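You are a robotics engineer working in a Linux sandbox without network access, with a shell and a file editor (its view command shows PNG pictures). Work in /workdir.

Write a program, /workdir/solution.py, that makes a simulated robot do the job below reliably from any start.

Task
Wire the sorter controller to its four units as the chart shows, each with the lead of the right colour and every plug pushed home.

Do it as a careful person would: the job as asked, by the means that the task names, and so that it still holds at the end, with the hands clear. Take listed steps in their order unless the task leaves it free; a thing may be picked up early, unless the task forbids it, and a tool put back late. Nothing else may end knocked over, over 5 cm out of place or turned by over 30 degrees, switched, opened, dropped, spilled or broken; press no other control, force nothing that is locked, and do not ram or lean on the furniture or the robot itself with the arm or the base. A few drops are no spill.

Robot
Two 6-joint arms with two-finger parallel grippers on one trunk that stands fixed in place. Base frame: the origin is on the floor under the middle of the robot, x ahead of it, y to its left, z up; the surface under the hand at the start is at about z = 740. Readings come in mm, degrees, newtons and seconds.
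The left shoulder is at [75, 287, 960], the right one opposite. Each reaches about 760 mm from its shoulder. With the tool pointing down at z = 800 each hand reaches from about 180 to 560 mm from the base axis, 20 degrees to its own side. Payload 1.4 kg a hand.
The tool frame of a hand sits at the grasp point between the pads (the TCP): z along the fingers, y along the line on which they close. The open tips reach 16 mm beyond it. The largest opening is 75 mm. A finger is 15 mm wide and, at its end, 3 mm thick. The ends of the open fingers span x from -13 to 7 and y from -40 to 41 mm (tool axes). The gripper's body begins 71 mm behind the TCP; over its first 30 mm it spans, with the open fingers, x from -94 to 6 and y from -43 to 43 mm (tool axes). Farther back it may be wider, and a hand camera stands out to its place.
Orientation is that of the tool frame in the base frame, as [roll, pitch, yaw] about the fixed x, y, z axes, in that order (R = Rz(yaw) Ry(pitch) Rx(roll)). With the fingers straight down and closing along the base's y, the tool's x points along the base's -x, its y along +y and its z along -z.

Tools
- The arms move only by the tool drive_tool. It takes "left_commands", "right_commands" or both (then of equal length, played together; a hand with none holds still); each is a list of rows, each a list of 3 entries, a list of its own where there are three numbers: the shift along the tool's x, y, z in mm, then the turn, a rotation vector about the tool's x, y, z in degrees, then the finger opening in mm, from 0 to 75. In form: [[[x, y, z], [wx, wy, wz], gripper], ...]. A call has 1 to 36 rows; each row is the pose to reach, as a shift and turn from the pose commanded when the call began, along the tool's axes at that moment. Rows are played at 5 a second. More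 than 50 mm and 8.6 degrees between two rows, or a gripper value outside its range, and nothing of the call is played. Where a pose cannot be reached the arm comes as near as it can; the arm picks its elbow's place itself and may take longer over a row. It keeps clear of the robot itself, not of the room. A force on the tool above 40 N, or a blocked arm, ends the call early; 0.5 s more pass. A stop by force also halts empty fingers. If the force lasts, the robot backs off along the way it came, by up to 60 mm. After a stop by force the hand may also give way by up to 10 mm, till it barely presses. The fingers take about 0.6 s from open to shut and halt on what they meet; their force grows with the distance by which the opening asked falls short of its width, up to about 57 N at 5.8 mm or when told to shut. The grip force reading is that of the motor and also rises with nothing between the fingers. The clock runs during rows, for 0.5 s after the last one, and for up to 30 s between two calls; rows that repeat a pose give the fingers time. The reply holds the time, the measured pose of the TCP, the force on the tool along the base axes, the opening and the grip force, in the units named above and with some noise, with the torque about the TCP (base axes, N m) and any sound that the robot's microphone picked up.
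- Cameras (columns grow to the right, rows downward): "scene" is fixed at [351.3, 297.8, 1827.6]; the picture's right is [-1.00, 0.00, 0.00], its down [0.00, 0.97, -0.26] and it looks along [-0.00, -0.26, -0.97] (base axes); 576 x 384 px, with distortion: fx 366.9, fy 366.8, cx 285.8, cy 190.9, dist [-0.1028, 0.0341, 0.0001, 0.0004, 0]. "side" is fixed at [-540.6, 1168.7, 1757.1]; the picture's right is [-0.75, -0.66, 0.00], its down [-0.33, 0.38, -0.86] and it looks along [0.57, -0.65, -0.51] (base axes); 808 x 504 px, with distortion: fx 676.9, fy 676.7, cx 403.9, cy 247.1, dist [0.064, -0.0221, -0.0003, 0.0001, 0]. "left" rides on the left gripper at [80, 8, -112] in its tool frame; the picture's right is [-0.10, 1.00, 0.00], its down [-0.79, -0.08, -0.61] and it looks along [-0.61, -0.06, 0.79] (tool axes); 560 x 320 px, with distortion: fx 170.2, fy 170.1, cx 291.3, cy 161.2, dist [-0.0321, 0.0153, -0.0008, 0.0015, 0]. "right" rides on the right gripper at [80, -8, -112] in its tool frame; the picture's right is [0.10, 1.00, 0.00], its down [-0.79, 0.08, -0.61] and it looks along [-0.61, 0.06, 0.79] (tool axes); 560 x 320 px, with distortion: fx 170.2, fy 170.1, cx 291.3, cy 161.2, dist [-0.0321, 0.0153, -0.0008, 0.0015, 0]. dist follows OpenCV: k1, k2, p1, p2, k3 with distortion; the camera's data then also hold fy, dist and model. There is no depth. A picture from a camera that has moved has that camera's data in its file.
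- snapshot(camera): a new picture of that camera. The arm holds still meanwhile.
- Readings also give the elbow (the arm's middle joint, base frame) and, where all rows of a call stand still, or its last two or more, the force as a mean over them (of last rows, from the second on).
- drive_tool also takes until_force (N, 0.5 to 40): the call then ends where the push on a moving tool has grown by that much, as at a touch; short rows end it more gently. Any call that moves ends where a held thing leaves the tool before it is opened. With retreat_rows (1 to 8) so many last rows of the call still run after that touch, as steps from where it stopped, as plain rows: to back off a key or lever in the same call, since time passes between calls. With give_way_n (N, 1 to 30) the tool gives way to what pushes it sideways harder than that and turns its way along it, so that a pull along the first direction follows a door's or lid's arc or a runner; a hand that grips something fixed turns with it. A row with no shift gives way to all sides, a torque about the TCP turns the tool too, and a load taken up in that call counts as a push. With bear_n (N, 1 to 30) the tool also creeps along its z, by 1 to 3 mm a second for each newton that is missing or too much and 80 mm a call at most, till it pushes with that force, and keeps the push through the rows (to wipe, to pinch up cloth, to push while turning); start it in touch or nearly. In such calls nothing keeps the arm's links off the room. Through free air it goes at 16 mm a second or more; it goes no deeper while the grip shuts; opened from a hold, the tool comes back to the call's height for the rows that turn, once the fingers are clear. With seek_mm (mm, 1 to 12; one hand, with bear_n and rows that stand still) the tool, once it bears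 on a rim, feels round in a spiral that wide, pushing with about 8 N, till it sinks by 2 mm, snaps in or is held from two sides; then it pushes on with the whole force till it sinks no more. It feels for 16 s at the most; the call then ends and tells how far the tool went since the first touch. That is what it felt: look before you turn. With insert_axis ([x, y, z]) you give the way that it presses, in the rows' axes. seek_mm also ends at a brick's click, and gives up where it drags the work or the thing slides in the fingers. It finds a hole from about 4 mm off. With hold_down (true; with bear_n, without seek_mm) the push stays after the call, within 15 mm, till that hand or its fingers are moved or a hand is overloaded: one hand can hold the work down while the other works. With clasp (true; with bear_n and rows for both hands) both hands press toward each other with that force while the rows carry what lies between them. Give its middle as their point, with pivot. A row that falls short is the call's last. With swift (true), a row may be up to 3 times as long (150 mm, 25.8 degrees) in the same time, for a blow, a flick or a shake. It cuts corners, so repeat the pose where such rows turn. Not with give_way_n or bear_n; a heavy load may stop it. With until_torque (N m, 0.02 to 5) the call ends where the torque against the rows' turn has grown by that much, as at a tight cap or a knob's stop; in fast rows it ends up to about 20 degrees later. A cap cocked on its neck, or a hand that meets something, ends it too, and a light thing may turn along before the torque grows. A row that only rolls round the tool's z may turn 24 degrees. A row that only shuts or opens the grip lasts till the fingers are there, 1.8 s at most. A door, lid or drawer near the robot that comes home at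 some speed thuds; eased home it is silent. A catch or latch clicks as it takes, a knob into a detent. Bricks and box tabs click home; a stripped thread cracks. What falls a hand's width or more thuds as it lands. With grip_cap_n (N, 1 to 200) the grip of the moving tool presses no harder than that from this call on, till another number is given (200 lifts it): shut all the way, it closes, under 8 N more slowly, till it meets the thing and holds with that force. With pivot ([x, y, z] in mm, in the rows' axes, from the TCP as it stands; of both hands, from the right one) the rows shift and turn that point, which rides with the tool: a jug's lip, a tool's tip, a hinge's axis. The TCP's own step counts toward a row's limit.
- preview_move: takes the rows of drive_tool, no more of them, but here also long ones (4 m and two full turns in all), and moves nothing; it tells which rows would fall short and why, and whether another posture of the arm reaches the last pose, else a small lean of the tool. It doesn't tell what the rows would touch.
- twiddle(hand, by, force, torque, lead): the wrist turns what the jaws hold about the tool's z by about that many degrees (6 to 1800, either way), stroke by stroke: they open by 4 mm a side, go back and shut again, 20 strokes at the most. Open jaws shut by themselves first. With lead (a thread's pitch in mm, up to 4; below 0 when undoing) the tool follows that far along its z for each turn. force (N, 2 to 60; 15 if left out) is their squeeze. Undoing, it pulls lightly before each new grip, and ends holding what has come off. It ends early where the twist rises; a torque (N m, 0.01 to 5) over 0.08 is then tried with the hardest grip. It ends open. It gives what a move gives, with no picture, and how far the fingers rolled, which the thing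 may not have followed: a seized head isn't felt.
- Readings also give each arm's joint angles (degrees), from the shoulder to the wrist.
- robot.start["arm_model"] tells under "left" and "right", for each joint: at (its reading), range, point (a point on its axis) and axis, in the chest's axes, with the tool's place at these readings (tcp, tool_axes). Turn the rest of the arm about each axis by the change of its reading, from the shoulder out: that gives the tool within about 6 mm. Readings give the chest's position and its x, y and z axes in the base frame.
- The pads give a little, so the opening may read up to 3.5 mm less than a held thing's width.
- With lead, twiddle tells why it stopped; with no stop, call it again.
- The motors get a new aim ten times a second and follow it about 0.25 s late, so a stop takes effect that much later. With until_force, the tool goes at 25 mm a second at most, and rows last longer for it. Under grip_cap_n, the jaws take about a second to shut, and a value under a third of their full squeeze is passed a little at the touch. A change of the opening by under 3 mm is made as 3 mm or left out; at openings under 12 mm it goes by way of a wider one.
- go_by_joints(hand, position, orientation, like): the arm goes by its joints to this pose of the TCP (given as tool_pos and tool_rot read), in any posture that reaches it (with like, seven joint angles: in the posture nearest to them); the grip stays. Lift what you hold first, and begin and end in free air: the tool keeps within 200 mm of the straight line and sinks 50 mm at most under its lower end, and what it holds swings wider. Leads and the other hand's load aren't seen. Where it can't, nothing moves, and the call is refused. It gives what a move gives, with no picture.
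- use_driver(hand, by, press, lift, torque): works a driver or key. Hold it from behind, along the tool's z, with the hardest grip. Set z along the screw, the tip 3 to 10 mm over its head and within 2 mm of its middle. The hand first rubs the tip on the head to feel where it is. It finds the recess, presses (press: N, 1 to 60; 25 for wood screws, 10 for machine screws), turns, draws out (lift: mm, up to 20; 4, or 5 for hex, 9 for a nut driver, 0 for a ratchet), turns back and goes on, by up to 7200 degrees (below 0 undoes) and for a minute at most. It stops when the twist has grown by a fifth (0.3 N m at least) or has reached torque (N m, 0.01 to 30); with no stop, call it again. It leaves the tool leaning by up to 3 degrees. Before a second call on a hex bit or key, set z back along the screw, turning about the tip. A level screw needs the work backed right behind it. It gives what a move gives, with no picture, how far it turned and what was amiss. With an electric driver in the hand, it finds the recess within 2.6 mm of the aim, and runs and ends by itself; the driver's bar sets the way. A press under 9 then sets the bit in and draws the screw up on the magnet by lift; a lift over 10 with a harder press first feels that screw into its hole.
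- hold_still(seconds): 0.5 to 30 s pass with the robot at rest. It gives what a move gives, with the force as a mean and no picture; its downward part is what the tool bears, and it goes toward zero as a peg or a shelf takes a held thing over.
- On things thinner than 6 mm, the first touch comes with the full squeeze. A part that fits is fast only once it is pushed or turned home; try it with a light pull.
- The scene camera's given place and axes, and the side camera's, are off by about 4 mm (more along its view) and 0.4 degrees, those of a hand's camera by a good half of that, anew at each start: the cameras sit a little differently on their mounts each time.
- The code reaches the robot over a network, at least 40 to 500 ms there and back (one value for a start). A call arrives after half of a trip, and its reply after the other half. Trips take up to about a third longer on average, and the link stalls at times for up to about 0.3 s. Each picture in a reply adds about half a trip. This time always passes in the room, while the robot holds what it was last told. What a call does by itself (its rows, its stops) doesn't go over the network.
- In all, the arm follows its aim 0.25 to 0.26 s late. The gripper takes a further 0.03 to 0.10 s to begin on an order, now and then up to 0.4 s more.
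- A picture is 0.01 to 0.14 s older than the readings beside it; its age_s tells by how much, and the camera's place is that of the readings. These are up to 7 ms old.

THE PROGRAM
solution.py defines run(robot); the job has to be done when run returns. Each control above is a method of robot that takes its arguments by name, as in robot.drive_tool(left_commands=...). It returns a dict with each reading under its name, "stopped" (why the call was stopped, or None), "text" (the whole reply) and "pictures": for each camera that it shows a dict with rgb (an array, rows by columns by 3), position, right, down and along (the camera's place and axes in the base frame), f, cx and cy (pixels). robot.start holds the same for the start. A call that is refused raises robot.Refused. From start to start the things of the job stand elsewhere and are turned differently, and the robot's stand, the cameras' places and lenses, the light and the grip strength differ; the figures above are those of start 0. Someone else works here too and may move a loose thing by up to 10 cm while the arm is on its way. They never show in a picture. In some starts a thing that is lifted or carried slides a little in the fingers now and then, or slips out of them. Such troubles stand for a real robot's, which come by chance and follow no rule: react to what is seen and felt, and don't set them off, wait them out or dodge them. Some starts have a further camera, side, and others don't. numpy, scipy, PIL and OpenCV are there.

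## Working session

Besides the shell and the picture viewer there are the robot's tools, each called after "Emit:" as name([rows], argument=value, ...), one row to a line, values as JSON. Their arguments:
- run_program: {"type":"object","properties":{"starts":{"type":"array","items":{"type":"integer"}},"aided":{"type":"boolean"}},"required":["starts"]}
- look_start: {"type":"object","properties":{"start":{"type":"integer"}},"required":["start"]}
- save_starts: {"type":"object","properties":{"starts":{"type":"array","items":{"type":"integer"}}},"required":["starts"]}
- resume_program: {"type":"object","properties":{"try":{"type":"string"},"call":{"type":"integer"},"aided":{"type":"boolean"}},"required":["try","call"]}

Start 0 reads:
t: 0.0
left_tool_pos: [260.5, 81.3, 989.8]
left_tool_rot: [-179.8, 0.0, 179.8]
left_wrist_force: [1.5, -0.2, 0.0]
left_wrist_torque: [0.04, 0.01, 0.0]
left_width: 75.1
left_grasp_force: 0.0
left_joint angles: [41.7, 12.1, 0.0, 89.0, 78.8, 89.8, 41.6]
left_elbow: [116.0, 249.9, 1218.1]
right_tool_pos: [321.8, -227.1, 989.3]
right_tool_rot: [179.7, 0.0, 180.0]
right_wrist_force: [-0.2, 0.0, -0.7]
right_wrist_torque: [0.0, 0.01, 0.02]
right_width: 75.1
right_grasp_force: 0.0
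right_joint angles: [13.2, 9.2, 0.0, 92.6, 78.2, 89.7, 13.2]
right_elbow: [120.0, -285.8, 1221.2]
chest position: [0.1, -0.1, 960.0]
chest axes: [[1.0, -0.0004, 0.0], [0.0004, 1.0, 0.0], [0.0, 0.0, 1.0]]
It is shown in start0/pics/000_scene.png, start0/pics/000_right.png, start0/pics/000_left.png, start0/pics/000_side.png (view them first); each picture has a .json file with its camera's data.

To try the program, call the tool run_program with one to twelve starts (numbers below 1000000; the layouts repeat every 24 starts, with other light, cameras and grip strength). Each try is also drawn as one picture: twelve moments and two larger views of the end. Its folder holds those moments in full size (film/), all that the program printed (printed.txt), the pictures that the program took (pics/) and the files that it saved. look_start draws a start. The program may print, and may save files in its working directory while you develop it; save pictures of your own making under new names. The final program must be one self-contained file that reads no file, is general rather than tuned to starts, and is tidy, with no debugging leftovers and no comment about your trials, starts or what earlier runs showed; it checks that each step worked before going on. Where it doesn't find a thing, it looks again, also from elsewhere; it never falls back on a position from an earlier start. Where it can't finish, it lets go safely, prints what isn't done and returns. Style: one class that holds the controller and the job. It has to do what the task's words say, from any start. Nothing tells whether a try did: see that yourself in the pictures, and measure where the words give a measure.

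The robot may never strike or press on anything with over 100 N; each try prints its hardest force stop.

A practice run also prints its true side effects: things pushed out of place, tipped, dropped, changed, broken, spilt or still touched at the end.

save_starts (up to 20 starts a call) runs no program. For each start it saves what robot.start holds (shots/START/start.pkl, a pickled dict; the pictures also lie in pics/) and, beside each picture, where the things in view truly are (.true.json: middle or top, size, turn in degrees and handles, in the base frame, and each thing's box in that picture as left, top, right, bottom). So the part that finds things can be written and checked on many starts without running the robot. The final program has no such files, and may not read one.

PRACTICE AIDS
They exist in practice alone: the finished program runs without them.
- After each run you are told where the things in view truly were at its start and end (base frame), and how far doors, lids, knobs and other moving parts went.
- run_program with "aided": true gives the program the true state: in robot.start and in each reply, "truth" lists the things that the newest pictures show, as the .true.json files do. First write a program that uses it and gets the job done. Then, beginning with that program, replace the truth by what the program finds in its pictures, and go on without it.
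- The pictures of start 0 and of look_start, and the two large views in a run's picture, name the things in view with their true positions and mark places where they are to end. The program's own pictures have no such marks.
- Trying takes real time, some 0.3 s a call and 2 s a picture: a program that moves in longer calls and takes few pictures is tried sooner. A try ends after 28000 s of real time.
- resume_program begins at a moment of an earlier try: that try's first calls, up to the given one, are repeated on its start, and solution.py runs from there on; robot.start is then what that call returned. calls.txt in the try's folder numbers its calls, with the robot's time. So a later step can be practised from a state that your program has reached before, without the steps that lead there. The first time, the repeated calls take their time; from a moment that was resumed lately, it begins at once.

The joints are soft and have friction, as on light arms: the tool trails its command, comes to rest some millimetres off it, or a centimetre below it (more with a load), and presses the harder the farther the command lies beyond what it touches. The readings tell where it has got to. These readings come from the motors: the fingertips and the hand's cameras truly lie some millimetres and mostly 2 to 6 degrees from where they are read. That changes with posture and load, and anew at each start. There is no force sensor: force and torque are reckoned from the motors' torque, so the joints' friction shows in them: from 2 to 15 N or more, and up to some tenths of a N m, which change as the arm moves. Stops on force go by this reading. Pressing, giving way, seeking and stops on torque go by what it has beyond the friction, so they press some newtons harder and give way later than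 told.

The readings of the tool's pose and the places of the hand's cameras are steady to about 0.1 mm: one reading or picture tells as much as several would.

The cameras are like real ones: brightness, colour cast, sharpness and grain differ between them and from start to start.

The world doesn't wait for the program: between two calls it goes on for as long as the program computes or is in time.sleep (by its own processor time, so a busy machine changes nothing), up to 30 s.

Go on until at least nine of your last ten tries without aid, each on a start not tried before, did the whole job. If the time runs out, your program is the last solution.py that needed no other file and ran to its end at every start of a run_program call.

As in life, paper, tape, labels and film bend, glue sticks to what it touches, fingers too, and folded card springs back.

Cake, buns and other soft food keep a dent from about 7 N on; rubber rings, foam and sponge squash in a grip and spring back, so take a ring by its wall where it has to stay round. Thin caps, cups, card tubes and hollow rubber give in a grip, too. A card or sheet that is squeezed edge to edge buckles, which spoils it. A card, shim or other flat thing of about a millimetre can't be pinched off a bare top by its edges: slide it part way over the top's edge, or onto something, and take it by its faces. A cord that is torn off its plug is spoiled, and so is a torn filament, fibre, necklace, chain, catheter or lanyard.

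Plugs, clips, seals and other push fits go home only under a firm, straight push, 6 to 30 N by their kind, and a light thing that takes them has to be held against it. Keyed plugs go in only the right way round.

```bash
cd /workdir; ls -laR . | head -50; cat start0/pics/*.json; nproc; free -g; python3 -V; python3 -c "import cv2, scipy, numpy; print(cv2.__version__, scipy.__version__, numpy.__version__)"; pip list 2>/dev/null
```

```text
.:
total 16
drwxr-xr-x  4 agent agent 4096 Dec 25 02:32 .
drwxr-xr-x 22 root  root  4096 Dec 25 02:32 ..
drwxr-xr-x  2 agent agent 4096 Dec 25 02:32 pics
drwxr-xr-x  3 agent agent 4096 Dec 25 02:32 start0

./pics:
total 8
drwxr-xr-x 2 agent agent 4096 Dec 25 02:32 .
drwxr-xr-x 4 agent agent 4096 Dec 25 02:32 ..

./start0:
total 12
drwxr-xr-x 3 agent agent 4096 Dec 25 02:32 .
drwxr-xr-x 4 agent agent 4096 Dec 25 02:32 ..
drwxr-xr-x 2 agent agent 4096 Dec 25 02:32 pics

./start0/pics:
total 1416
drwxr-xr-x 2 agent agent   4096 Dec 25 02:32 .
drwxr-xr-x 3 agent agent   4096 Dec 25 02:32 ..
-rw-r--r-- 1 agent agent    274 Jan  1  1970 000_left.json
-rw-r--r-- 1 agent agent 263363 Jan  1  1970 000_left.png
-rw-r--r-- 1 agent agent    276 Jan  1  1970 000_right.json
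-rw-r--r-- 1 agent agent 252511 Jan  1  1970 000_right.png
-rw-r--r-- 1 agent agent    271 Jan  1  1970 000_scene.json
-rw-r--r-- 1 agent agent 346029 Jan  1  1970 000_scene.png
-rw-r--r-- 1 agent agent    277 Jan  1  1970 000_side.json
-rw-r--r-- 1 agent agent 555216 Jan  1  1970 000_side.png
{"position": [181.3, 89.8, 1102.0], "right": [0.0998, 0.995, -0.0049], "down": [0.7864, -0.0759, 0.6129], "along": [0.6095, -0.065, -0.7901], "f": 170.2, "cx": 291.3, "cy": 161.2, "fy": 170.1, "dist": [-0.0321, 0.0153, -0.0008, 0.0015, 0], "model": "radial", "age_s": 0.032}{"position": [242.3, -237.1, 1102.1], "right": [-0.0984, 0.9951, 0.0043], "down": [0.7869, 0.0752, 0.6125], "along": [0.6092, 0.0636, -0.7905], "f": 170.2, "cx": 291.3, "cy": 161.2, "fy": 170.1, "dist": [-0.0321, 0.0153, -0.0008, 0.0015, 0], "model": "radial", "age_s": 0.045}{"position": [351.3, 297.8, 1827.6], "right": [-1.0, 0.0003, 0.0], "down": [0.0003, 0.9662, -0.2578], "along": [-0.0001, -0.2578, -0.9662], "f": 366.9, "cx": 285.8, "cy": 190.9, "fy": 366.8, "dist": [-0.1028, 0.0341, 0.0001, 0.0004, 0], "model": "radial", "age_s": 0.075}{"position": [-540.6, 1168.7, 1757.1], "right": [-0.7537, -0.6572, 0.0], "down": [-0.3321, 0.3809, -0.8629], "along": [0.5671, -0.6504, -0.5054], "f": 676.9, "cx": 403.9, "cy": 247.1, "fy": 676.7, "dist": [0.064, -0.0221, -0.0003, 0.0001, 0], "model": "radial", "age_s": 0.094}2
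               total        used        free      shared  buff/cache   available
Mem:               3           0           3           0           0           3
Swap:              0           0           0
Python 3.13.15
4.12.0 1.16.1 2.3.5
```

View /workdir/start0/pics/000_scene.png

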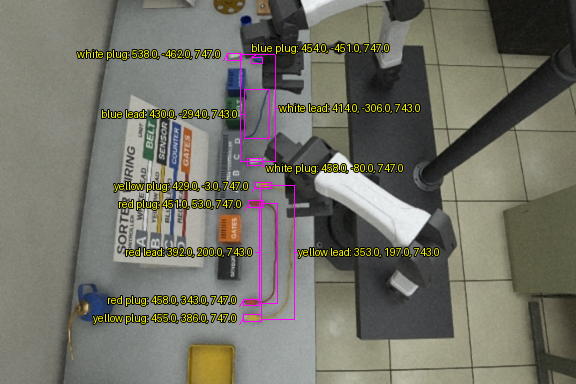

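View /workdir/start0/pics/000_right.png

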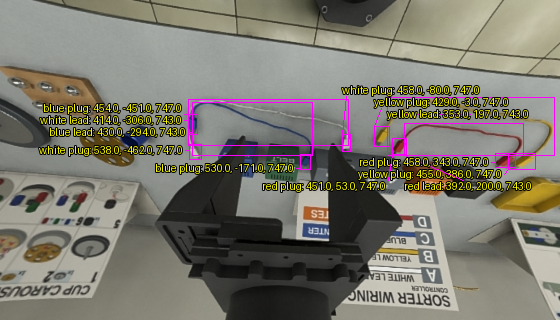

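View /workdir/start0/pics/000_left.png

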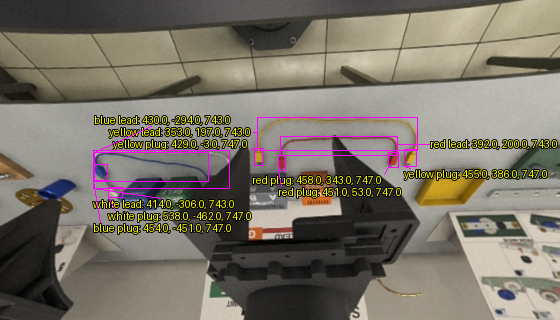

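View /workdir/start0/pics/000_side.png

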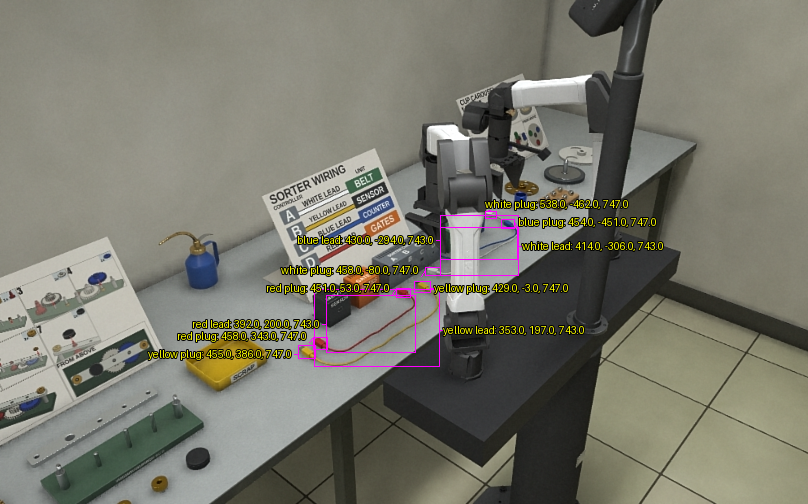

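Emit:
save_starts(starts=[0,1,2,3,4,5,6,7,8,9,10,11])

```text
shots/0: start.pkl, pics/000_scene.true.json, pics/000_right.true.json, pics/000_left.true.json, pics/000_side.true.json
shots/1: start.pkl, pics/000_scene.true.json, pics/000_right.true.json, pics/000_left.true.json, pics/000_side.true.json
shots/2: start.pkl, pics/000_scene.true.json, pics/000_right.true.json, pics/000_left.true.json, pics/000_side.true.json
shots/3: start.pkl, pics/000_scene.true.json, pics/000_right.true.json, pics/000_left.true.json, pics/000_side.true.json
shots/4: start.pkl, pics/000_scene.true.json, pics/000_right.true.json, pics/000_left.true.json, pics/000_side.true.json
shots/5: start.pkl, pics/000_scene.true.json, pics/000_right.true.json, pics/000_left.true.json, pics/000_side.true.json
shots/6: start.pkl, pics/000_scene.true.json, pics/000_right.true.json, pics/000_left.true.json, pics/000_side.true.json
shots/7: start.pkl, pics/000_scene.true.json, pics/000_right.true.json, pics/000_left.true.json, pics/000_side.true.json
shots/8: start.pkl, pics/000_scene.true.json, pics/000_right.true.json, pics/000_left.true.json, pics/000_side.true.json
shots/9: start.pkl, pics/000_scene.true.json, pics/000_right.true.json, pics/000_left.true.json, pics/000_side.true.json
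shots/10: start.pkl, pics/000_scene.true.json, pics/000_right.true.json, pics/000_left.true.json, pics/000_side.true.json
shots/11: start.pkl, pics/000_scene.true.json, pics/000_right.true.json, pics/000_left.true.json, pics/000_side.true.json
```

Emit:
look_start(start=1)

```text
t: 0.0
left_tool_pos: [299.8, 254.3, 1016.6]
left_tool_rot: [-179.5, -0.2, 179.8]
left_wrist_force: [-0.5, 0.4, 0.3]
left_wrist_torque: [-0.05, 0.03, 0.02]
left_width: 75.0
left_grasp_force: 0.1
left_joint angles: [8.8, 3.9, 0.0, 92.2, 84.0, 89.4, 8.7]
left_elbow: [98.0, 294.0, 1222.9]
right_tool_pos: [267.4, -66.1, 992.6]
right_tool_rot: [179.4, 1.0, -179.8]
right_wrist_force: [0.0, -0.2, 0.1]
right_wrist_torque: [-0.02, -0.02, 0.0]
right_width: 75.0
right_grasp_force: 0.2
right_joint angles: [43.1, 14.8, 0.0, 84.8, 79.3, 90.2, 42.9]
right_elbow: [124.0, -240.1, 1214.9]
chest position: [-0.0, 0.0, 959.8]
chest axes: [[1.0, -0.0004, 0.0], [0.0004, 1.0, 0.0], [0.0, 0.0, 1.0]]
pictures: runs/002_start1/pics/000_scene.png, runs/002_start1/pics/000_right.png, runs/002_start1/pics/000_left.png, runs/002_start1/pics/000_side.png
```

```bash
cd /workdir; ls -R shots/0 runs; cat shots/0/pics/000_scene.true.json; echo; python3 -c "
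import pickle, pprint
s=pickle.load(open('shots/0/start.pkl','rb'))
for k,v in s.items():
    if k=='pictures':
        for c,p in v.items(): print(c,{a:(b if a!='rgb' else b.shape) for a,b in p.items()})
    else: print(k, v)
"
```

```text
runs:
002_start1

runs/002_start1:
pics

runs/002_start1/pics:
000_left.json
000_left.png
000_right.json
000_right.png
000_scene.json
000_scene.png
000_side.json
000_side.png

shots/0:
pics
start.pkl

shots/0/pics:
000_left.json
000_left.png
000_left.true.json
000_right.json
000_right.png
000_right.true.json
000_scene.json
000_scene.png
000_scene.true.json
000_side.json
000_side.png
000_side.true.json
{"time_s": 0.0, "things": [{"name": "yellow lead", "centre": [353.0, 197.0, 743.0], "corners": [[401.0, -2.0, 747.0], [426.0, 388.0, 747.0], [369.0, 367.0, 742.0], [350.0, 23.0, 742.0]], "top_z": 747.0, "box": [261, 185, 294, 319]}, {"name": "yellow plug", "centre": [455.0, 386.0, 747.0], "size": [16.0, 14.0, 41.0], "yaw": -94.0, "tilt": 90, "foot_top_z": [740.0, 754.0], "box": [243, 314, 261, 321]}, {"name": "yellow plug", "centre": [429.0, -3.0, 747.0], "size": [16.0, 14.0, 41.0], "yaw": -94.0, "tilt": 90, "foot_top_z": [740.0, 754.0], "box": [255, 182, 271, 188]}, {"name": "red lead", "centre": [392.0, 200.0, 743.0], "corners": [[395.0, 65.0, 744.0], [424.0, 54.0, 747.0], [431.0, 344.0, 747.0], [398.0, 330.0, 743.0]], "top_z": 747.0, "box": [259, 203, 277, 303]}, {"name": "red plug", "centre": [458.0, 343.0, 747.0], "size": [16.0, 14.0, 38.0], "yaw": -91.0, "tilt": 90, "foot_top_z": [740.0, 754.0], "box": [243, 299, 259, 305]}, {"name": "red plug", "centre": [451.0, 53.0, 747.0], "size": [16.0, 14.0, 38.0], "yaw": -91.0, "tilt": 90, "foot_top_z": [740.0, 754.0], "box": [248, 200, 263, 207]}, {"name": "white lead", "centre": [414.0, -306.0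, 743.0], "corners": [[414.0, -446.0, 742.0], [511.0, -467.0, 747.0], [431.0, -86.0, 747.0], [415.0, -97.0, 745.0]], "top_z": 747.0, "box": [240, 54, 275, 161]}, {"name": "white plug", "centre": [458.0, -80.0, 747.0], "size": [16.0, 14.0, 38.0], "yaw": -78.0, "tilt": 90, "foot_top_z": [740.0, 754.0], "box": [247, 158, 262, 165]}, {"name": "white plug", "centre": [538.0, -462.0, 747.0], "size": [16.0, 14.0, 38.0], "yaw": -78.0, "tilt": 90, "foot_top_z": [740.0, 754.0], "box": [227, 53, 241, 60]}, {"name": "blue lead", "centre": [430.0, -294.0, 743.0], "corners": [[427.0, -443.0, 747.0], [502.0, -163.0, 747.0], [467.0, -168.0, 743.0], [401.0, -426.0, 744.0]], "top_z": 747.0, "box": [244, 89, 269, 138]}, {"name": "blue plug", "centre": [530.0, -171.0, 747.0], "size": [16.0, 14.0, 41.0], "yaw": -105.0, "tilt": 90, "foot_top_z": [740.0, 754.0]}, {"name": "blue plug", "centre": [454.0, -451.0, 747.0], "size": [16.0, 14.0, 41.0], "yaw": -105.0, "tilt": 90, "foot_top_z": [740.0, 754.0], "box": [251, 57, 262, 63]}]}
stopped None
text t: 0.0
left_tool_pos: [260.5, 81.3, 989.8]
left_tool_rot: [-179.8, 0.0, 179.8]
left_wrist_force: [1.5, -0.2, 0.0]
left_wrist_torque: [0.04, 0.01, 0.0]
left_width: 75.1
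left_grasp_force: 0.0
left_joint angles: [41.7, 12.1, 0.0, 89.0, 78.8, 89.8, 41.6]
left_elbow: [116.0, 249.9, 1218.1]
right_tool_pos: [321.8, -227.1, 989.3]
right_tool_rot: [179.7, 0.0, 180.0]
right_wrist_force: [-0.2, 0.0, -0.7]
right_wrist_torque: [0.0, 0.01, 0.02]
right_width: 75.1
right_grasp_force: 0.0
right_joint angles: [13.2, 9.2, 0.0, 92.6, 78.2, 89.7, 13.2]
right_elbow: [120.0, -285.8, 1221.2]
chest position: [0.1, -0.1, 960.0]
chest axes: [[1.0, -0.0004, 0.0], [0.0004, 1.0, 0.0], [0.0, 0.0, 1.0]]
t 0.0
left_tool_pos [260.5, 81.3, 989.8]
left_tool_rot [-179.8, 0.0, 179.8]
left_wrist_force [1.5, -0.2, 0.0]
left_wrist_torque [0.04, 0.01, 0.0]
left_width 75.1
left_grasp_force 0.0
left_joint angles [41.7, 12.1, 0.0, 89.0, 78.8, 89.8, 41.6]
left_elbow [116.0, 249.9, 1218.1]
right_tool_pos [321.8, -227.1, 989.3]
right_tool_rot [179.7, 0.0, 180.0]
right_wrist_force [-0.2, 0.0, -0.7]
right_wrist_torque [0.0, 0.01, 0.02]
right_width 75.1
right_grasp_force 0.0
right_joint angles [13.2, 9.2, 0.0, 92.6, 78.2, 89.7, 13.2]
right_elbow [120.0, -285.8, 1221.2]
chest position [0.1, -0.1, 960.0]
chest axes [[1.0, -0.0004, 0.0], [0.0004, 1.0, 0.0], [0.0, 0.0, 1.0]]
scene {'position': array([ 351.3,  297.8, 1827.6]), 'right': array([-1.e+00,  3.e-04,  0.e+00]), 'down': array([ 3.000e-04,  9.662e-01, -2.578e-01]), 'along': array([-1.000e-04, -2.578e-01, -9.662e-01]), 'f': 366.9, 'cx': 285.8, 'cy': 190.9, 'fy': 366.8, 'dist': array([-1.028e-01,  3.410e-02,  1.000e-04,  4.000e-04,  0.000e+00]), 'model': 'radial', 'age_s': 0.075, 'rgb': (384, 576, 3)}
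right {'position': array([ 242.3, -237.1, 1102.1]), 'right': array([-0.0984,  0.9951,  0.0043]), 'down': array([0.7869, 0.0752, 0.6125]), 'along': array([ 0.6092,  0.0636, -0.7905]), 'f': 170.2, 'cx': 291.3, 'cy': 161.2, 'fy': 170.1, 'dist': array([-0.0321,  0.0153, -0.0008,  0.0015,  0.    ]), 'model': 'radial', 'age_s': 0.045, 'rgb': (320, 560, 3)}
left {'position': array([ 181.3,   89.8, 1102. ]), 'right': array([ 0.0998,  0.995 , -0.0049]), 'down': array([ 0.7864, -0.0759,  0.6129]), 'along': array([ 0.6095, -0.065 , -0.7901]), 'f': 170.2, 'cx': 291.3, 'cy': 161.2, 'fy': 170.1, 'dist': array([-0.0321,  0.0153, -0.0008,  0.0015,  0.    ]), 'model': 'radial', 'age_s': 0.032, 'rgb': (320, 560, 3)}
side {'position': array([-540.6, 1168.7, 1757.1]), 'right': array([-0.7537, -0.6572,  0.    ]), 'down': array([-0.3321,  0.3809, -0.8629]), 'along': array([ 0.5671, -0.6504, -0.5054]), 'f': 676.9, 'cx': 403.9, 'cy': 247.1, 'fy': 676.7, 'dist': array([ 0.064 , -0.0221, -0.0003,  0.0001,  0.    ]), 'model': 'radial', 'age_s': 0.094, 'rgb': (504, 808, 3)}
arm_model {'left': {'at': [41.74, 12.09, 0.0, 88.97, 78.76, 89.85, 41.58], 'range': [[-148.0, 173.0], [-88.0, 118.0], [0.0, 0.0], [2.0, 175.0], [-88.0, 88.0], [2.0, 178.0], [-118.0, 118.0]], 'point': [[60.0, 300.0, -40.9], [74.9, 286.7, 0.0], [74.9, 286.7, 0.0], [116.2, 249.9, 258.1], [304.2, 82.1, 270.0], [333.9, 55.7, 196.1], [304.4, 81.8, 160.7]], 'axis': [[0.0, 0.0, -1.0], [0.6657, 0.7462, 0.0], [0.0, 0.0, 0.0], [0.6657, 0.7462, 0.0], [0.6657, 0.7462, 0.0], [0.7462, -0.6657, 0.0031], [-0.0005, 0.0041, 1.0]], 'slides': [False, False, False, False, False, False, False], 'tcp': [260.5, 81.4, 29.7], 'tool_axes': [[-1.0, 0.0027, -0.0005], [0.0027, 1.0, -0.0041], [0.0005, -0.0041, -1.0]]}, 'right': {'at': [13.23, 9.17, 0.0, 92.57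, 78.2, 89.69, 13.19], 'range': [[-148.0, 173.0], [-88.0, 118.0], [0.0, 0.0], [2.0, 175.0], [-88.0, 88.0], [2.0, 178.0], [-118.0, 118.0]], 'point': [[60.0, -300.0, -40.9], [79.5, -295.4, 0.0], [79.5, -295.4, 0.0], [120.4, -285.8, 260.6], [365.8, -228.1, 269.5], [404.4, -219.1, 195.5], [365.9, -227.9, 160.2]], 'axis': [[0.0, 0.0, 1.0], [-0.2288, 0.9735, 0.0], [0.0, 0.0, 0.0], [-0.2288, 0.9735, 0.0], [-0.2288, 0.9735, 0.0], [-0.9735, -0.2288, -0.001], [-0.0003, 0.0055, -1.0]], 'slides': [False, False, False, False, False, False, False], 'tcp': [321.9, -227.2, 29.2], 'tool_axes': [[-1.0, -0.0006, 0.0003], [-0.0006, 1.0, 0.0055], [-0.0003, 0.0055, -1.0]]}}
```

View /workdir/runs/002_start1/pics/000_side.png

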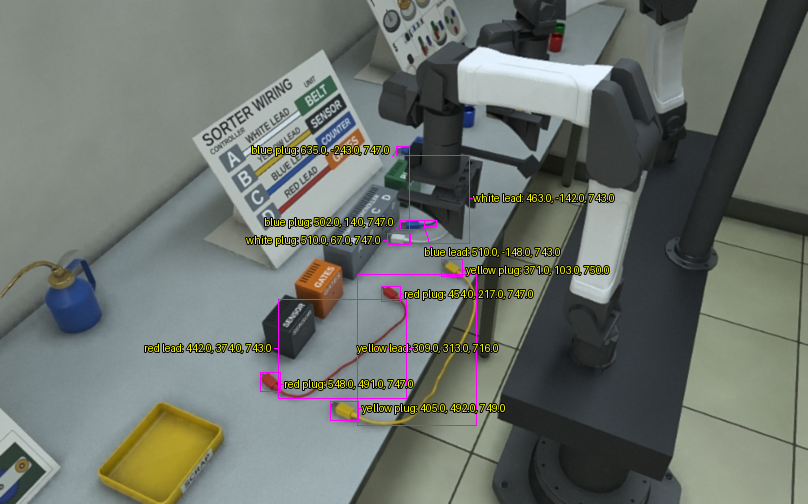

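Emit:
save_starts(starts=[12,13,14,15,16,17,18,19,20,21,22,23])

```text
shots/12: start.pkl, pics/000_scene.true.json, pics/000_right.true.json, pics/000_left.true.json, pics/000_side.true.json
shots/13: start.pkl, pics/000_scene.true.json, pics/000_right.true.json, pics/000_left.true.json, pics/000_side.true.json
shots/14: start.pkl, pics/000_scene.true.json, pics/000_right.true.json, pics/000_left.true.json, pics/000_side.true.json
shots/15: start.pkl, pics/000_scene.true.json, pics/000_right.true.json, pics/000_left.true.json, pics/000_side.true.json
shots/16: start.pkl, pics/000_scene.true.json, pics/000_right.true.json, pics/000_left.true.json, pics/000_side.true.json
shots/17: start.pkl, pics/000_scene.true.json, pics/000_right.true.json, pics/000_left.true.json, pics/000_side.true.json
shots/18: start.pkl, pics/000_scene.true.json, pics/000_right.true.json, pics/000_left.true.json, pics/000_side.true.json
shots/19: start.pkl, pics/000_scene.true.json, pics/000_right.true.json, pics/000_left.true.json, pics/000_side.true.json
shots/20: start.pkl, pics/000_scene.true.json, pics/000_right.true.json, pics/000_left.true.json, pics/000_side.true.json
shots/21: start.pkl, pics/000_scene.true.json, pics/000_right.true.json, pics/000_left.true.json, pics/000_side.true.json
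shots/22: start.pkl, pics/000_scene.true.json, pics/000_right.true.json, pics/000_left.true.json, pics/000_side.true.json
shots/23: start.pkl, pics/000_scene.true.json, pics/000_right.true.json, pics/000_left.true.json, pics/000_side.true.json
```

```bash
cd /workdir; mkdir -p v; cat > montage.py <<'E'
import cv2, numpy as np, sys, os
def mont(ims, cols):
    h=max(i.shape[0] for i in ims); w=max(i.shape[1] for i in ims)
    rows=(len(ims)+cols-1)//cols
    M=np.zeros((rows*h,cols*w,3),np.uint8)
    for k,i in enumerate(ims):
        M[k//cols*h:k//cols*h+i.shape[0],k%cols*w:k%cols*w+i.shape[1]]=i
    return M
if __name__=='__main__':
    for b in range(2):
        ims=[]
        for s in range(b*6,b*6+6):
            im=cv2.imread(f'shots/{s}/pics/000_scene.png'); cv2.putText(im,str(s),(5,20),0,0.7,(0,0,255),2); ims.append(im)
        cv2.imwrite(f'v/scene{b}.png',mont(ims,3))
E
python3 montage.py
```

```text
(no output)
```

View /workdir/v/scene0.png

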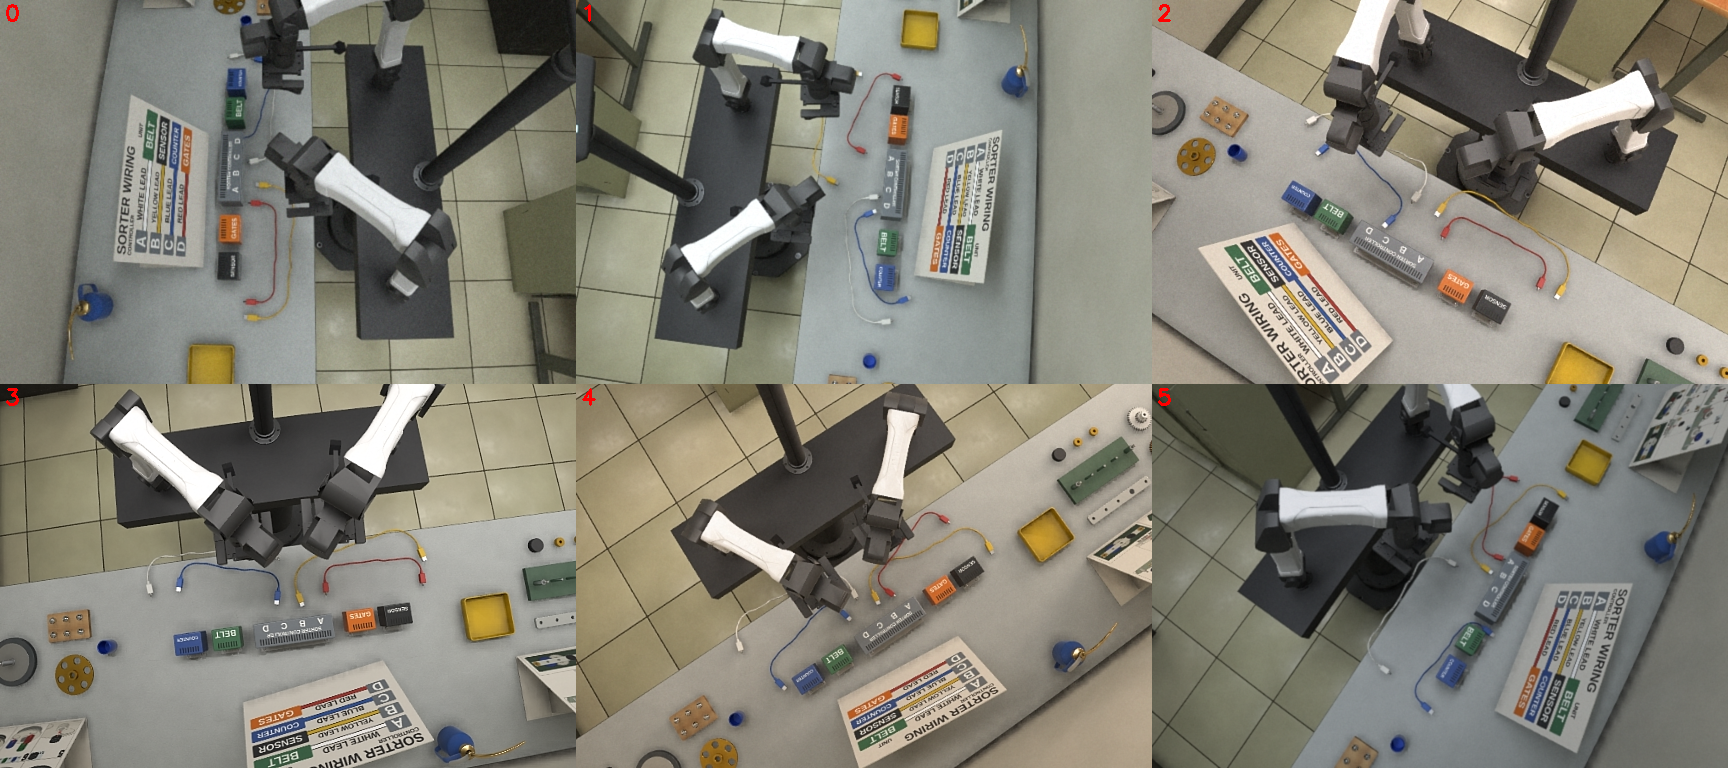

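View /workdir/v/scene1.png

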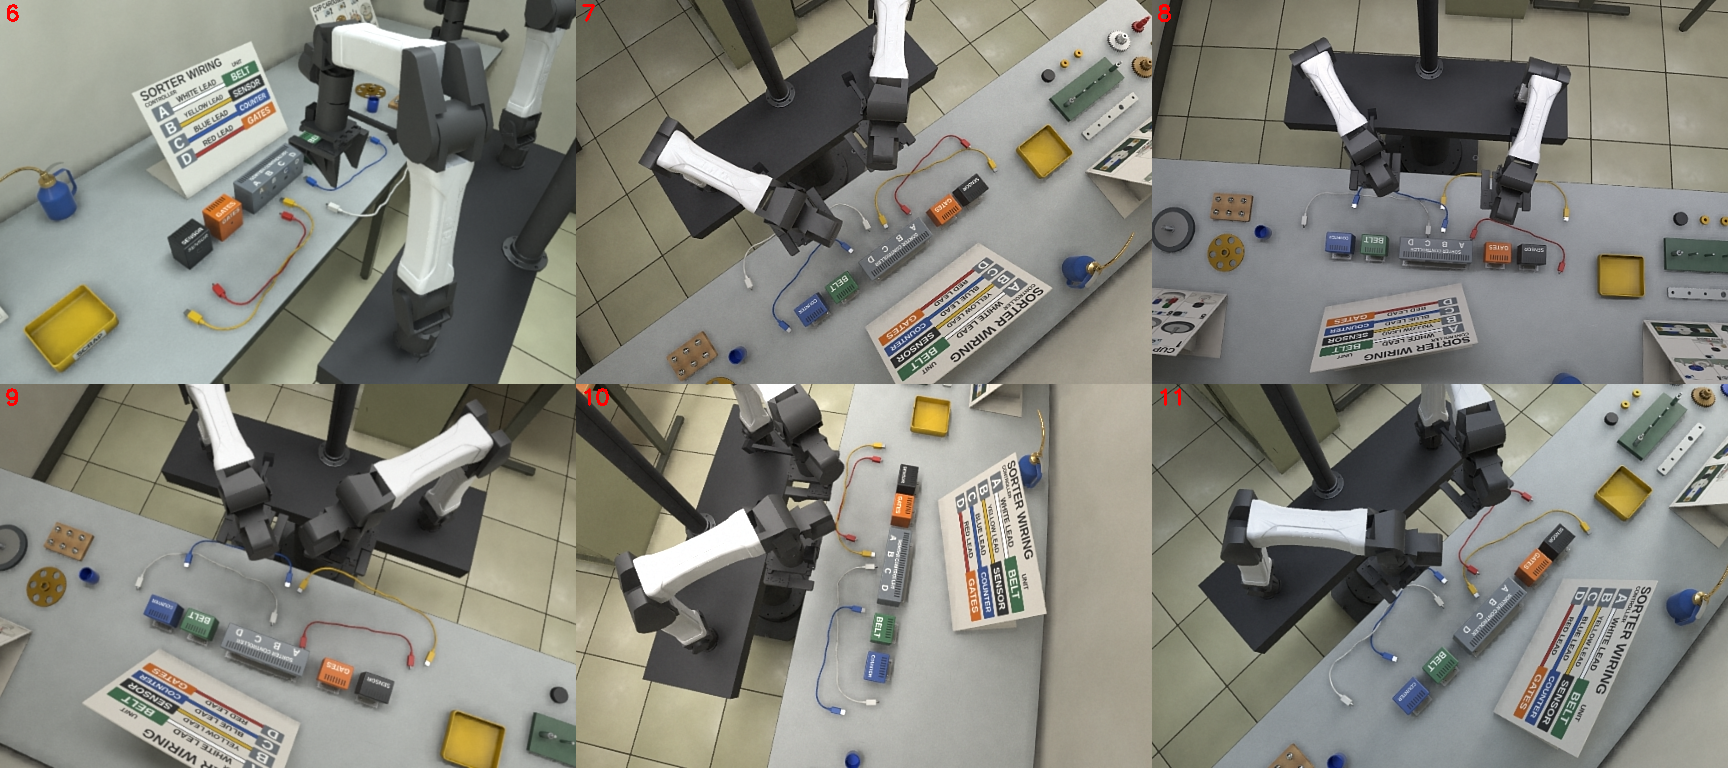

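```bash
cd /workdir; python3 -c "
from montage import *
for b in range(2,4):
    ims=[]
    for s in range(b*6,b*6+6):
        im=cv2.imread(f'shots/{s}/pics/000_scene.png'); cv2.putText(im,str(s),(5,20),0,0.7,(0,0,255),2); ims.append(im)
    cv2.imwrite(f'v/scene{b}.png',mont(ims,3))
import json,glob,pickle
for s in range(24):
    th={}
    for f in glob.glob(f'shots/{s}/pics/*.true.json'):
        for t in json.load(open(f))['things']:
            th[(t['name'],tuple(t['centre']))]=t
    st=pickle.load(open(f'shots/{s}/start.pkl','rb'))
    print(s, list(st['pictures']), np.round(st['pictures']['scene']['position']), st['pictures']['scene']['f'], st['chest position'], st['left_tool_pos'], st['right_tool_pos'])
    print('   ', '; '.join(f\"{k[0][0]} {[int(v) for v in k[1]]} {t['yaw']:.0f} {t['tilt']} {t['size'][2]:.0f}\" for k,t in sorted(th.items()) if 'plug' in k[0]))
    print('   ', set(k[0] for k in th if 'plug' not in k[0] and 'lead' not in k[0]))
"
```

```text
0 ['scene', 'right', 'left', 'side'] [ 351.  298. 1828.] 366.9 [0.1, -0.1, 960.0] [260.5, 81.3, 989.8] [321.8, -227.1, 989.3]
    b [454, -451, 747] -105 90 41; b [530, -171, 747] -105 90 41; r [451, 53, 747] -91 90 38; r [458, 343, 747] -91 90 38; w [458, -80, 747] -78 90 38; w [538, -462, 747] -78 90 38; y [429, -3, 747] -94 90 41; y [455, 386, 747] -94 90 41
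    set()
1 ['scene', 'right', 'left', 'side'] [ 504. -218. 2158.] 447.0 [-0.0, 0.0, 959.8] [299.8, 254.3, 1016.6] [267.4, -66.1, 992.6]
    b [502, 14, 747] -63 90 41; b [635, -243, 747] -63 90 41; r [454, 217, 747] -109 90 38; r [548, 491, 747] -109 90 38; w [510, 67, 747] -79 90 38; w [587, -316, 747] -79 90 38; y [371, 103, 750] -112 91 41; y [405, 492, 749] -95 87 41
    set()
2 ['scene', 'right', 'left', 'side'] [ 600.   54. 1823.] 397.0 [-0.1, -0.0, 960.1] [270.8, 41.9, 990.0] [316.4, -237.3, 989.8]
    b [413, -429, 747] -107 90 41; b [498, -151, 747] -107 90 41; r [447, 289, 747] -89 90 38; r [452, -1, 747] -89 90 38; w [355, -509, 752] -115 102 38; w [404, -121, 749] -97 87 38; y [400, -44, 747] -96 90 41; y [441, 344, 747] -96 90 41
    set()
3 ['scene', 'right', 'left', 'side'] [ 476.  -10. 1813.] 366.5 [0.1, 0.0, 960.1] [251.3, 108.9, 1029.5] [259.2, -82.0, 989.2]
    b [341, -309, 747] -105 90 41; b [417, -29, 747] -105 90 41; r [411, 115, 747] -92 90 38; r [424, 405, 747] -93 90 38; w [294, -14, 755] -67 114 38; w [346, -398, 749] -83 87 38; y [349, 418, 747] -78 90 41; y [433, 37, 747] -78 90 41
    set()
4 ['scene', 'right', 'left', 'side'] [ 480. -113. 2203.] 467.4 [0.1, 0.1, 960.0] [267.4, 59.2, 989.8] [292.9, -161.2, 1012.3]
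    b [417, -138, 747] -77 90 41; b [483, -420, 747] -77 90 41; r [340, 292, 747] -70 90 38; r [437, 17, 747] -71 90 38; w [318, -466, 749] -104 93 38; w [379, -80, 747] -96 90 38; y [425, -31, 747] -98 90 41; y [494, 357, 747] -98 90 41
    set()
5 ['scene', 'right', 'left', 'side'] [ 530. -300. 1817.] 345.4 [-0.1, 0.1, 959.8] [301.8, 141.1, 989.4] [261.0, -80.4, 990.7]
    b [564, -412, 747] -98 90 41; b [602, -125, 747] -99 90 41; r [416, 380, 747] -72 90 38; r [513, 101, 747] -76 90 38; w [396, 2, 748] -87 89 38; w [400, -387, 747] -92 89 38; y [498, 43, 747] -97 90 41; y [589, 415, 747] -103 90 41
    set()
6 ['scene', 'right', 'left', 'side'] [  39.  678. 1474.] 399.1 [-0.0, 0.1, 960.0] [303.3, 141.2, 989.6] [279.9, -434.2, 987.4]
    b [448, -315, 747] -99 90 41; b [495, -29, 747] -99 90 41; r [447, 382, 747] -100 90 38; r [465, 120, 747] -79 90 38; w [389, 21, 748] -85 89 38; w [410, -367, 747] -89 90 38; y [441, 459, 747] -84 90 41; y [493, 78, 747] -80 90 41
    {'bearing ball', 'ball rest'}
7 ['scene', 'right', 'left', 'side'] [ 505. -105. 1850.] 367.4 [-0.0, -0.0, 959.9] [255.9, 92.2, 1029.6] [303.4, -148.0, 992.7]
    b [430, -103, 747] -74 90 41; b [509, -382, 747] -74 90 41; r [391, 393, 747] -79 90 38; r [446, 108, 747] -79 90 38; w [346, -402, 747] -100 90 38; w [412, -17, 747] -100 90 38; y [432, 30, 747] -99 90 41; y [496, 415, 747] -99 90 41
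    set()
8 ['scene', 'right', 'left', 'side'] [ 628.   63. 2194.] 467.4 [-0.0, 0.1, 959.9] [330.2, 220.0, 989.6] [310.4, -119.4, 989.6]
    b [376, -207, 747] -102 90 41; b [435, 77, 747] -102 90 41; r [459, 167, 747] -107 90 38; r [546, 444, 747] -107 90 38; w [450, -363, 747] -91 90 38; w [456, 27, 747] -91 90 38; y [363, 69, 747] -92 90 41; y [377, 459, 747] -92 90 41
    set()
9 ['scene', 'right', 'left', 'side'] [ 593.   86. 1811.] 397.0 [0.1, 0.0, 959.9] [251.4, 102.9, 1012.3] [261.4, -81.7, 989.6]
    b [312, -6, 747] -82 90 41; b [354, -293, 747] -82 90 41; r [416, 375, 747] -80 90 38; r [465, 89, 747] -80 90 38; w [429, -8, 747] -85 90 38; w [463, -396, 747] -85 90 38; y [316, 36, 748] -102 94 41; y [391, 420, 747] -101 90 41
    set()
10 ['scene', 'right', 'left', 'side'] [ 475. -311. 1796.] 360.2 [-0.1, 0.0, 960.0] [253.3, 99.0, 1028.9] [251.1, -105.4, 1023.4]
    b [431, -420, 747] -91 90 41; b [436, -131, 747] -92 87 41; r [376, 84, 748] -97 87 38; r [407, 376, 747] -94 90 38; w [450, 4, 747] -80 90 38; w [520, -380, 747] -80 90 38; y [404, 431, 747] -85 90 41; y [435, 43, 747] -87 90 41
    set()
11 ['scene', 'right', 'left', 'side'] [ 547. -176. 1842.] 401.5 [0.0, 0.2, 960.0] [277.0, 188.8, 1017.0] [266.0, -57.2, 989.7]
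    b [343, 48, 747] -89 90 41; b [399, -206, 747] -66 90 41; r [356, 413, 747] -82 90 38; r [396, 129, 747] -80 90 38; w [392, -6, 747] -99 90 38; w [401, -366, 747] -80 90 38; y [437, 84, 747] -103 90 41; y [548, 458, 747] -105 90 41
    set()
12 ['scene', 'right', 'left', 'side'] [ 615.  -16. 2141.] 467.4 [0.1, -0.1, 960.0] [292.6, 161.4, 989.8] [312.1, -115.1, 989.8]
    b [482, -88, 747] -89 90 41; b [489, -378, 747] -89 90 41; r [439, 324, 747] -77 90 38; r [504, 41, 747] -77 90 38; w [398, -380, 747] -97 90 38; w [455, -2, 747] -102 90 38; y [382, 33, 749] -95 90 41; y [398, 406, 749] -92 88 41
    set()
13 ['scene', 'right', 'left', 'side'] [ 620.  -94. 1821.] 467.4 [-0.1, -0.1, 959.8] [311.3, 119.8, 990.0] [302.5, -138.8, 989.5]
    b [350, -83, 747] -74 90 41; b [428, -362, 747] -74 90 41; r [390, 97, 748] -111 87 38; r [515, 353, 747] -116 90 38; w [375, -14, 747] -88 90 38; w [392, -404, 747] -88 90 38; y [445, 39, 747] -95 90 41; y [466, 428, 747] -94 90 41
    set()
14 ['scene', 'right', 'left', 'side'] [ 600. -428. 2174.] 467.4 [0.0, -0.2, 960.0] [290.7, 163.3, 989.5] [301.7, -139.0, 989.3]
    b [428, -386, 747] -90 90 41; b [428, -96, 747] -90 90 41; r [466, 167, 747] -114 90 38; r [583, 432, 747] -114 90 38; w [403, -424, 747] -96 90 38; w [443, -36, 747] -96 90 38; y [384, 411, 747] -85 90 41; y [415, 22, 747] -85 90 41
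    {'wiring chart'}
15 ['scene', 'right', 'left', 'side'] [ 594.   21. 1787.] 394.9 [-0.1, 0.1, 959.9] [315.4, 108.1, 990.0] [311.5, -119.7, 989.6]
    b [351, -327, 747] -100 90 41; b [400, -41, 747] -100 90 41; r [384, 376, 747] -84 90 38; r [414, 87, 747] -84 90 38; w [457, 43, 747] -84 90 38; w [500, -345, 747] -84 90 38; y [311, 32, 751] -113 98 41; y [369, 421, 747] -98 89 41
    {'wiring chart'}
16 ['scene', 'right', 'left', 'side'] [ 282. -253. 1826.] 419.8 [-0.0, 0.1, 960.0] [294.8, 156.6, 989.9] [281.9, -436.0, 1013.7]
    b [501, -68, 747] -84 90 41; b [530, -356, 747] -84 90 41; r [465, 63, 747] -91 90 38; r [470, 353, 747] -91 90 38; w [439, -250, 747] -96 90 38; w [482, 137, 747] -96 90 38; y [403, 82, 747] -100 90 41; y [468, 467, 747] -100 90 41
    {'sorting cup', 'bearing ball'}
17 ['scene', 'right', 'left', 'side'] [ 545.    3. 1826.] 402.4 [-0.0, -0.0, 960.0] [336.4, 258.9, 989.8] [272.3, -11.9, 989.6]
    b [377, -17, 747] -71 90 41; b [473, -291, 747] -71 90 41; r [316, 89, 747] -112 90 38; r [442, 336, 747] -122 88 38; w [372, -223, 747] -96 90 38; w [409, 165, 747] -96 90 38; y [441, 114, 747] -95 90 41; y [473, 503, 747] -94 90 41
    set()
18 ['scene', 'right', 'left', 'side'] [ 213. -938. 1076.] 458.2 [0.1, 0.0, 959.9] [279.7, 437.4, 986.7] [356.0, -219.0, 989.6]
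    b [370, -145, 747] -67 90 41; b [483, -412, 747] -67 90 41; r [431, 37, 747] -91 90 38; r [435, 327, 747] -91 90 38; w [446, -47, 747] -73 90 38; w [562, -419, 747] -73 90 38; y [378, -9, 747] -102 90 41; y [456, 373, 747] -102 90 41
    {'wiring chart', 'hand wheel', 'scrap tray'}
19 ['scene', 'right', 'left', 'side'] [ 501. -244. 1836.] 345.2 [0.1, 0.1, 959.9] [258.3, 83.5, 1026.5] [285.6, -172.0, 1023.1]
    b [463, -160, 747] -67 90 41; b [577, -427, 747] -67 90 41; r [477, 347, 747] -87 90 38; r [490, 58, 747] -87 90 38; w [366, -434, 747] -104 90 38; w [460, -56, 747] -104 90 38; y [435, 384, 747] -85 90 41; y [468, -5, 747] -85 90 41
    set()
20 ['scene', 'right', 'left', 'side'] [ 652.  181. 1799.] 390.6 [0.0, 0.1, 960.0] [290.9, 165.0, 989.6] [308.3, -135.5, 992.9]
    b [438, -81, 747] -90 90 41; b [440, -371, 747] -90 90 41; r [455, 314, 747] -79 90 38; r [513, 30, 747] -79 90 38; w [426, -424, 747] -97 90 38; w [472, -37, 747] -97 90 38; y [419, 28, 747] -91 90 41; y [429, 418, 747] -91 90 41
    set()
21 ['scene', 'right', 'left', 'side'] [ 476.  -95. 1884.] 298.7 [0.0, -0.1, 960.0] [278.4, 439.8, 986.0] [299.7, -140.6, 1016.4]
    b [477, -171, 747] -78 90 41; b [537, -455, 747] -78 90 41; r [442, 45, 747] -107 90 38; r [525, 323, 747] -107 90 38; w [380, -107, 747] -77 90 38; w [466, -488, 747] -77 90 38; y [453, -10, 747] -101 90 41; y [526, 373, 747] -101 90 41
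    {'scrap tray', 'hand wheel'}
22 ['scene', 'right', 'left', 'side'] [ 522.  103. 2168.] 467.4 [-0.1, 0.1, 960.1] [313.8, 110.9, 990.2] [303.2, -136.9, 1017.3]
    b [444, -376, 747] -96 90 41; b [477, -88, 747] -96 90 41; r [476, 100, 747] -117 90 38; r [607, 359, 747] -117 90 38; w [423, -28, 747] -74 90 38; w [532, -402, 747] -74 90 38; y [373, 22, 750] -111 90 41; y [392, 409, 750] -93 88 41
    set()
23 ['scene', 'right', 'left', 'side'] [ 585.  -90. 1822.] 384.0 [-0.1, -0.0, 959.8] [292.7, 158.0, 1023.1] [294.7, -153.8, 989.3]
    b [445, -119, 747] -70 90 41; b [542, -392, 747] -70 90 41; r [387, 362, 747] -75 90 38; r [464, 82, 747] -75 90 38; w [396, -420, 747] -93 90 38; w [418, -31, 747] -93 90 38; y [416, 411, 747] -84 90 41; y [455, 23, 747] -84 90 41
    set()
```

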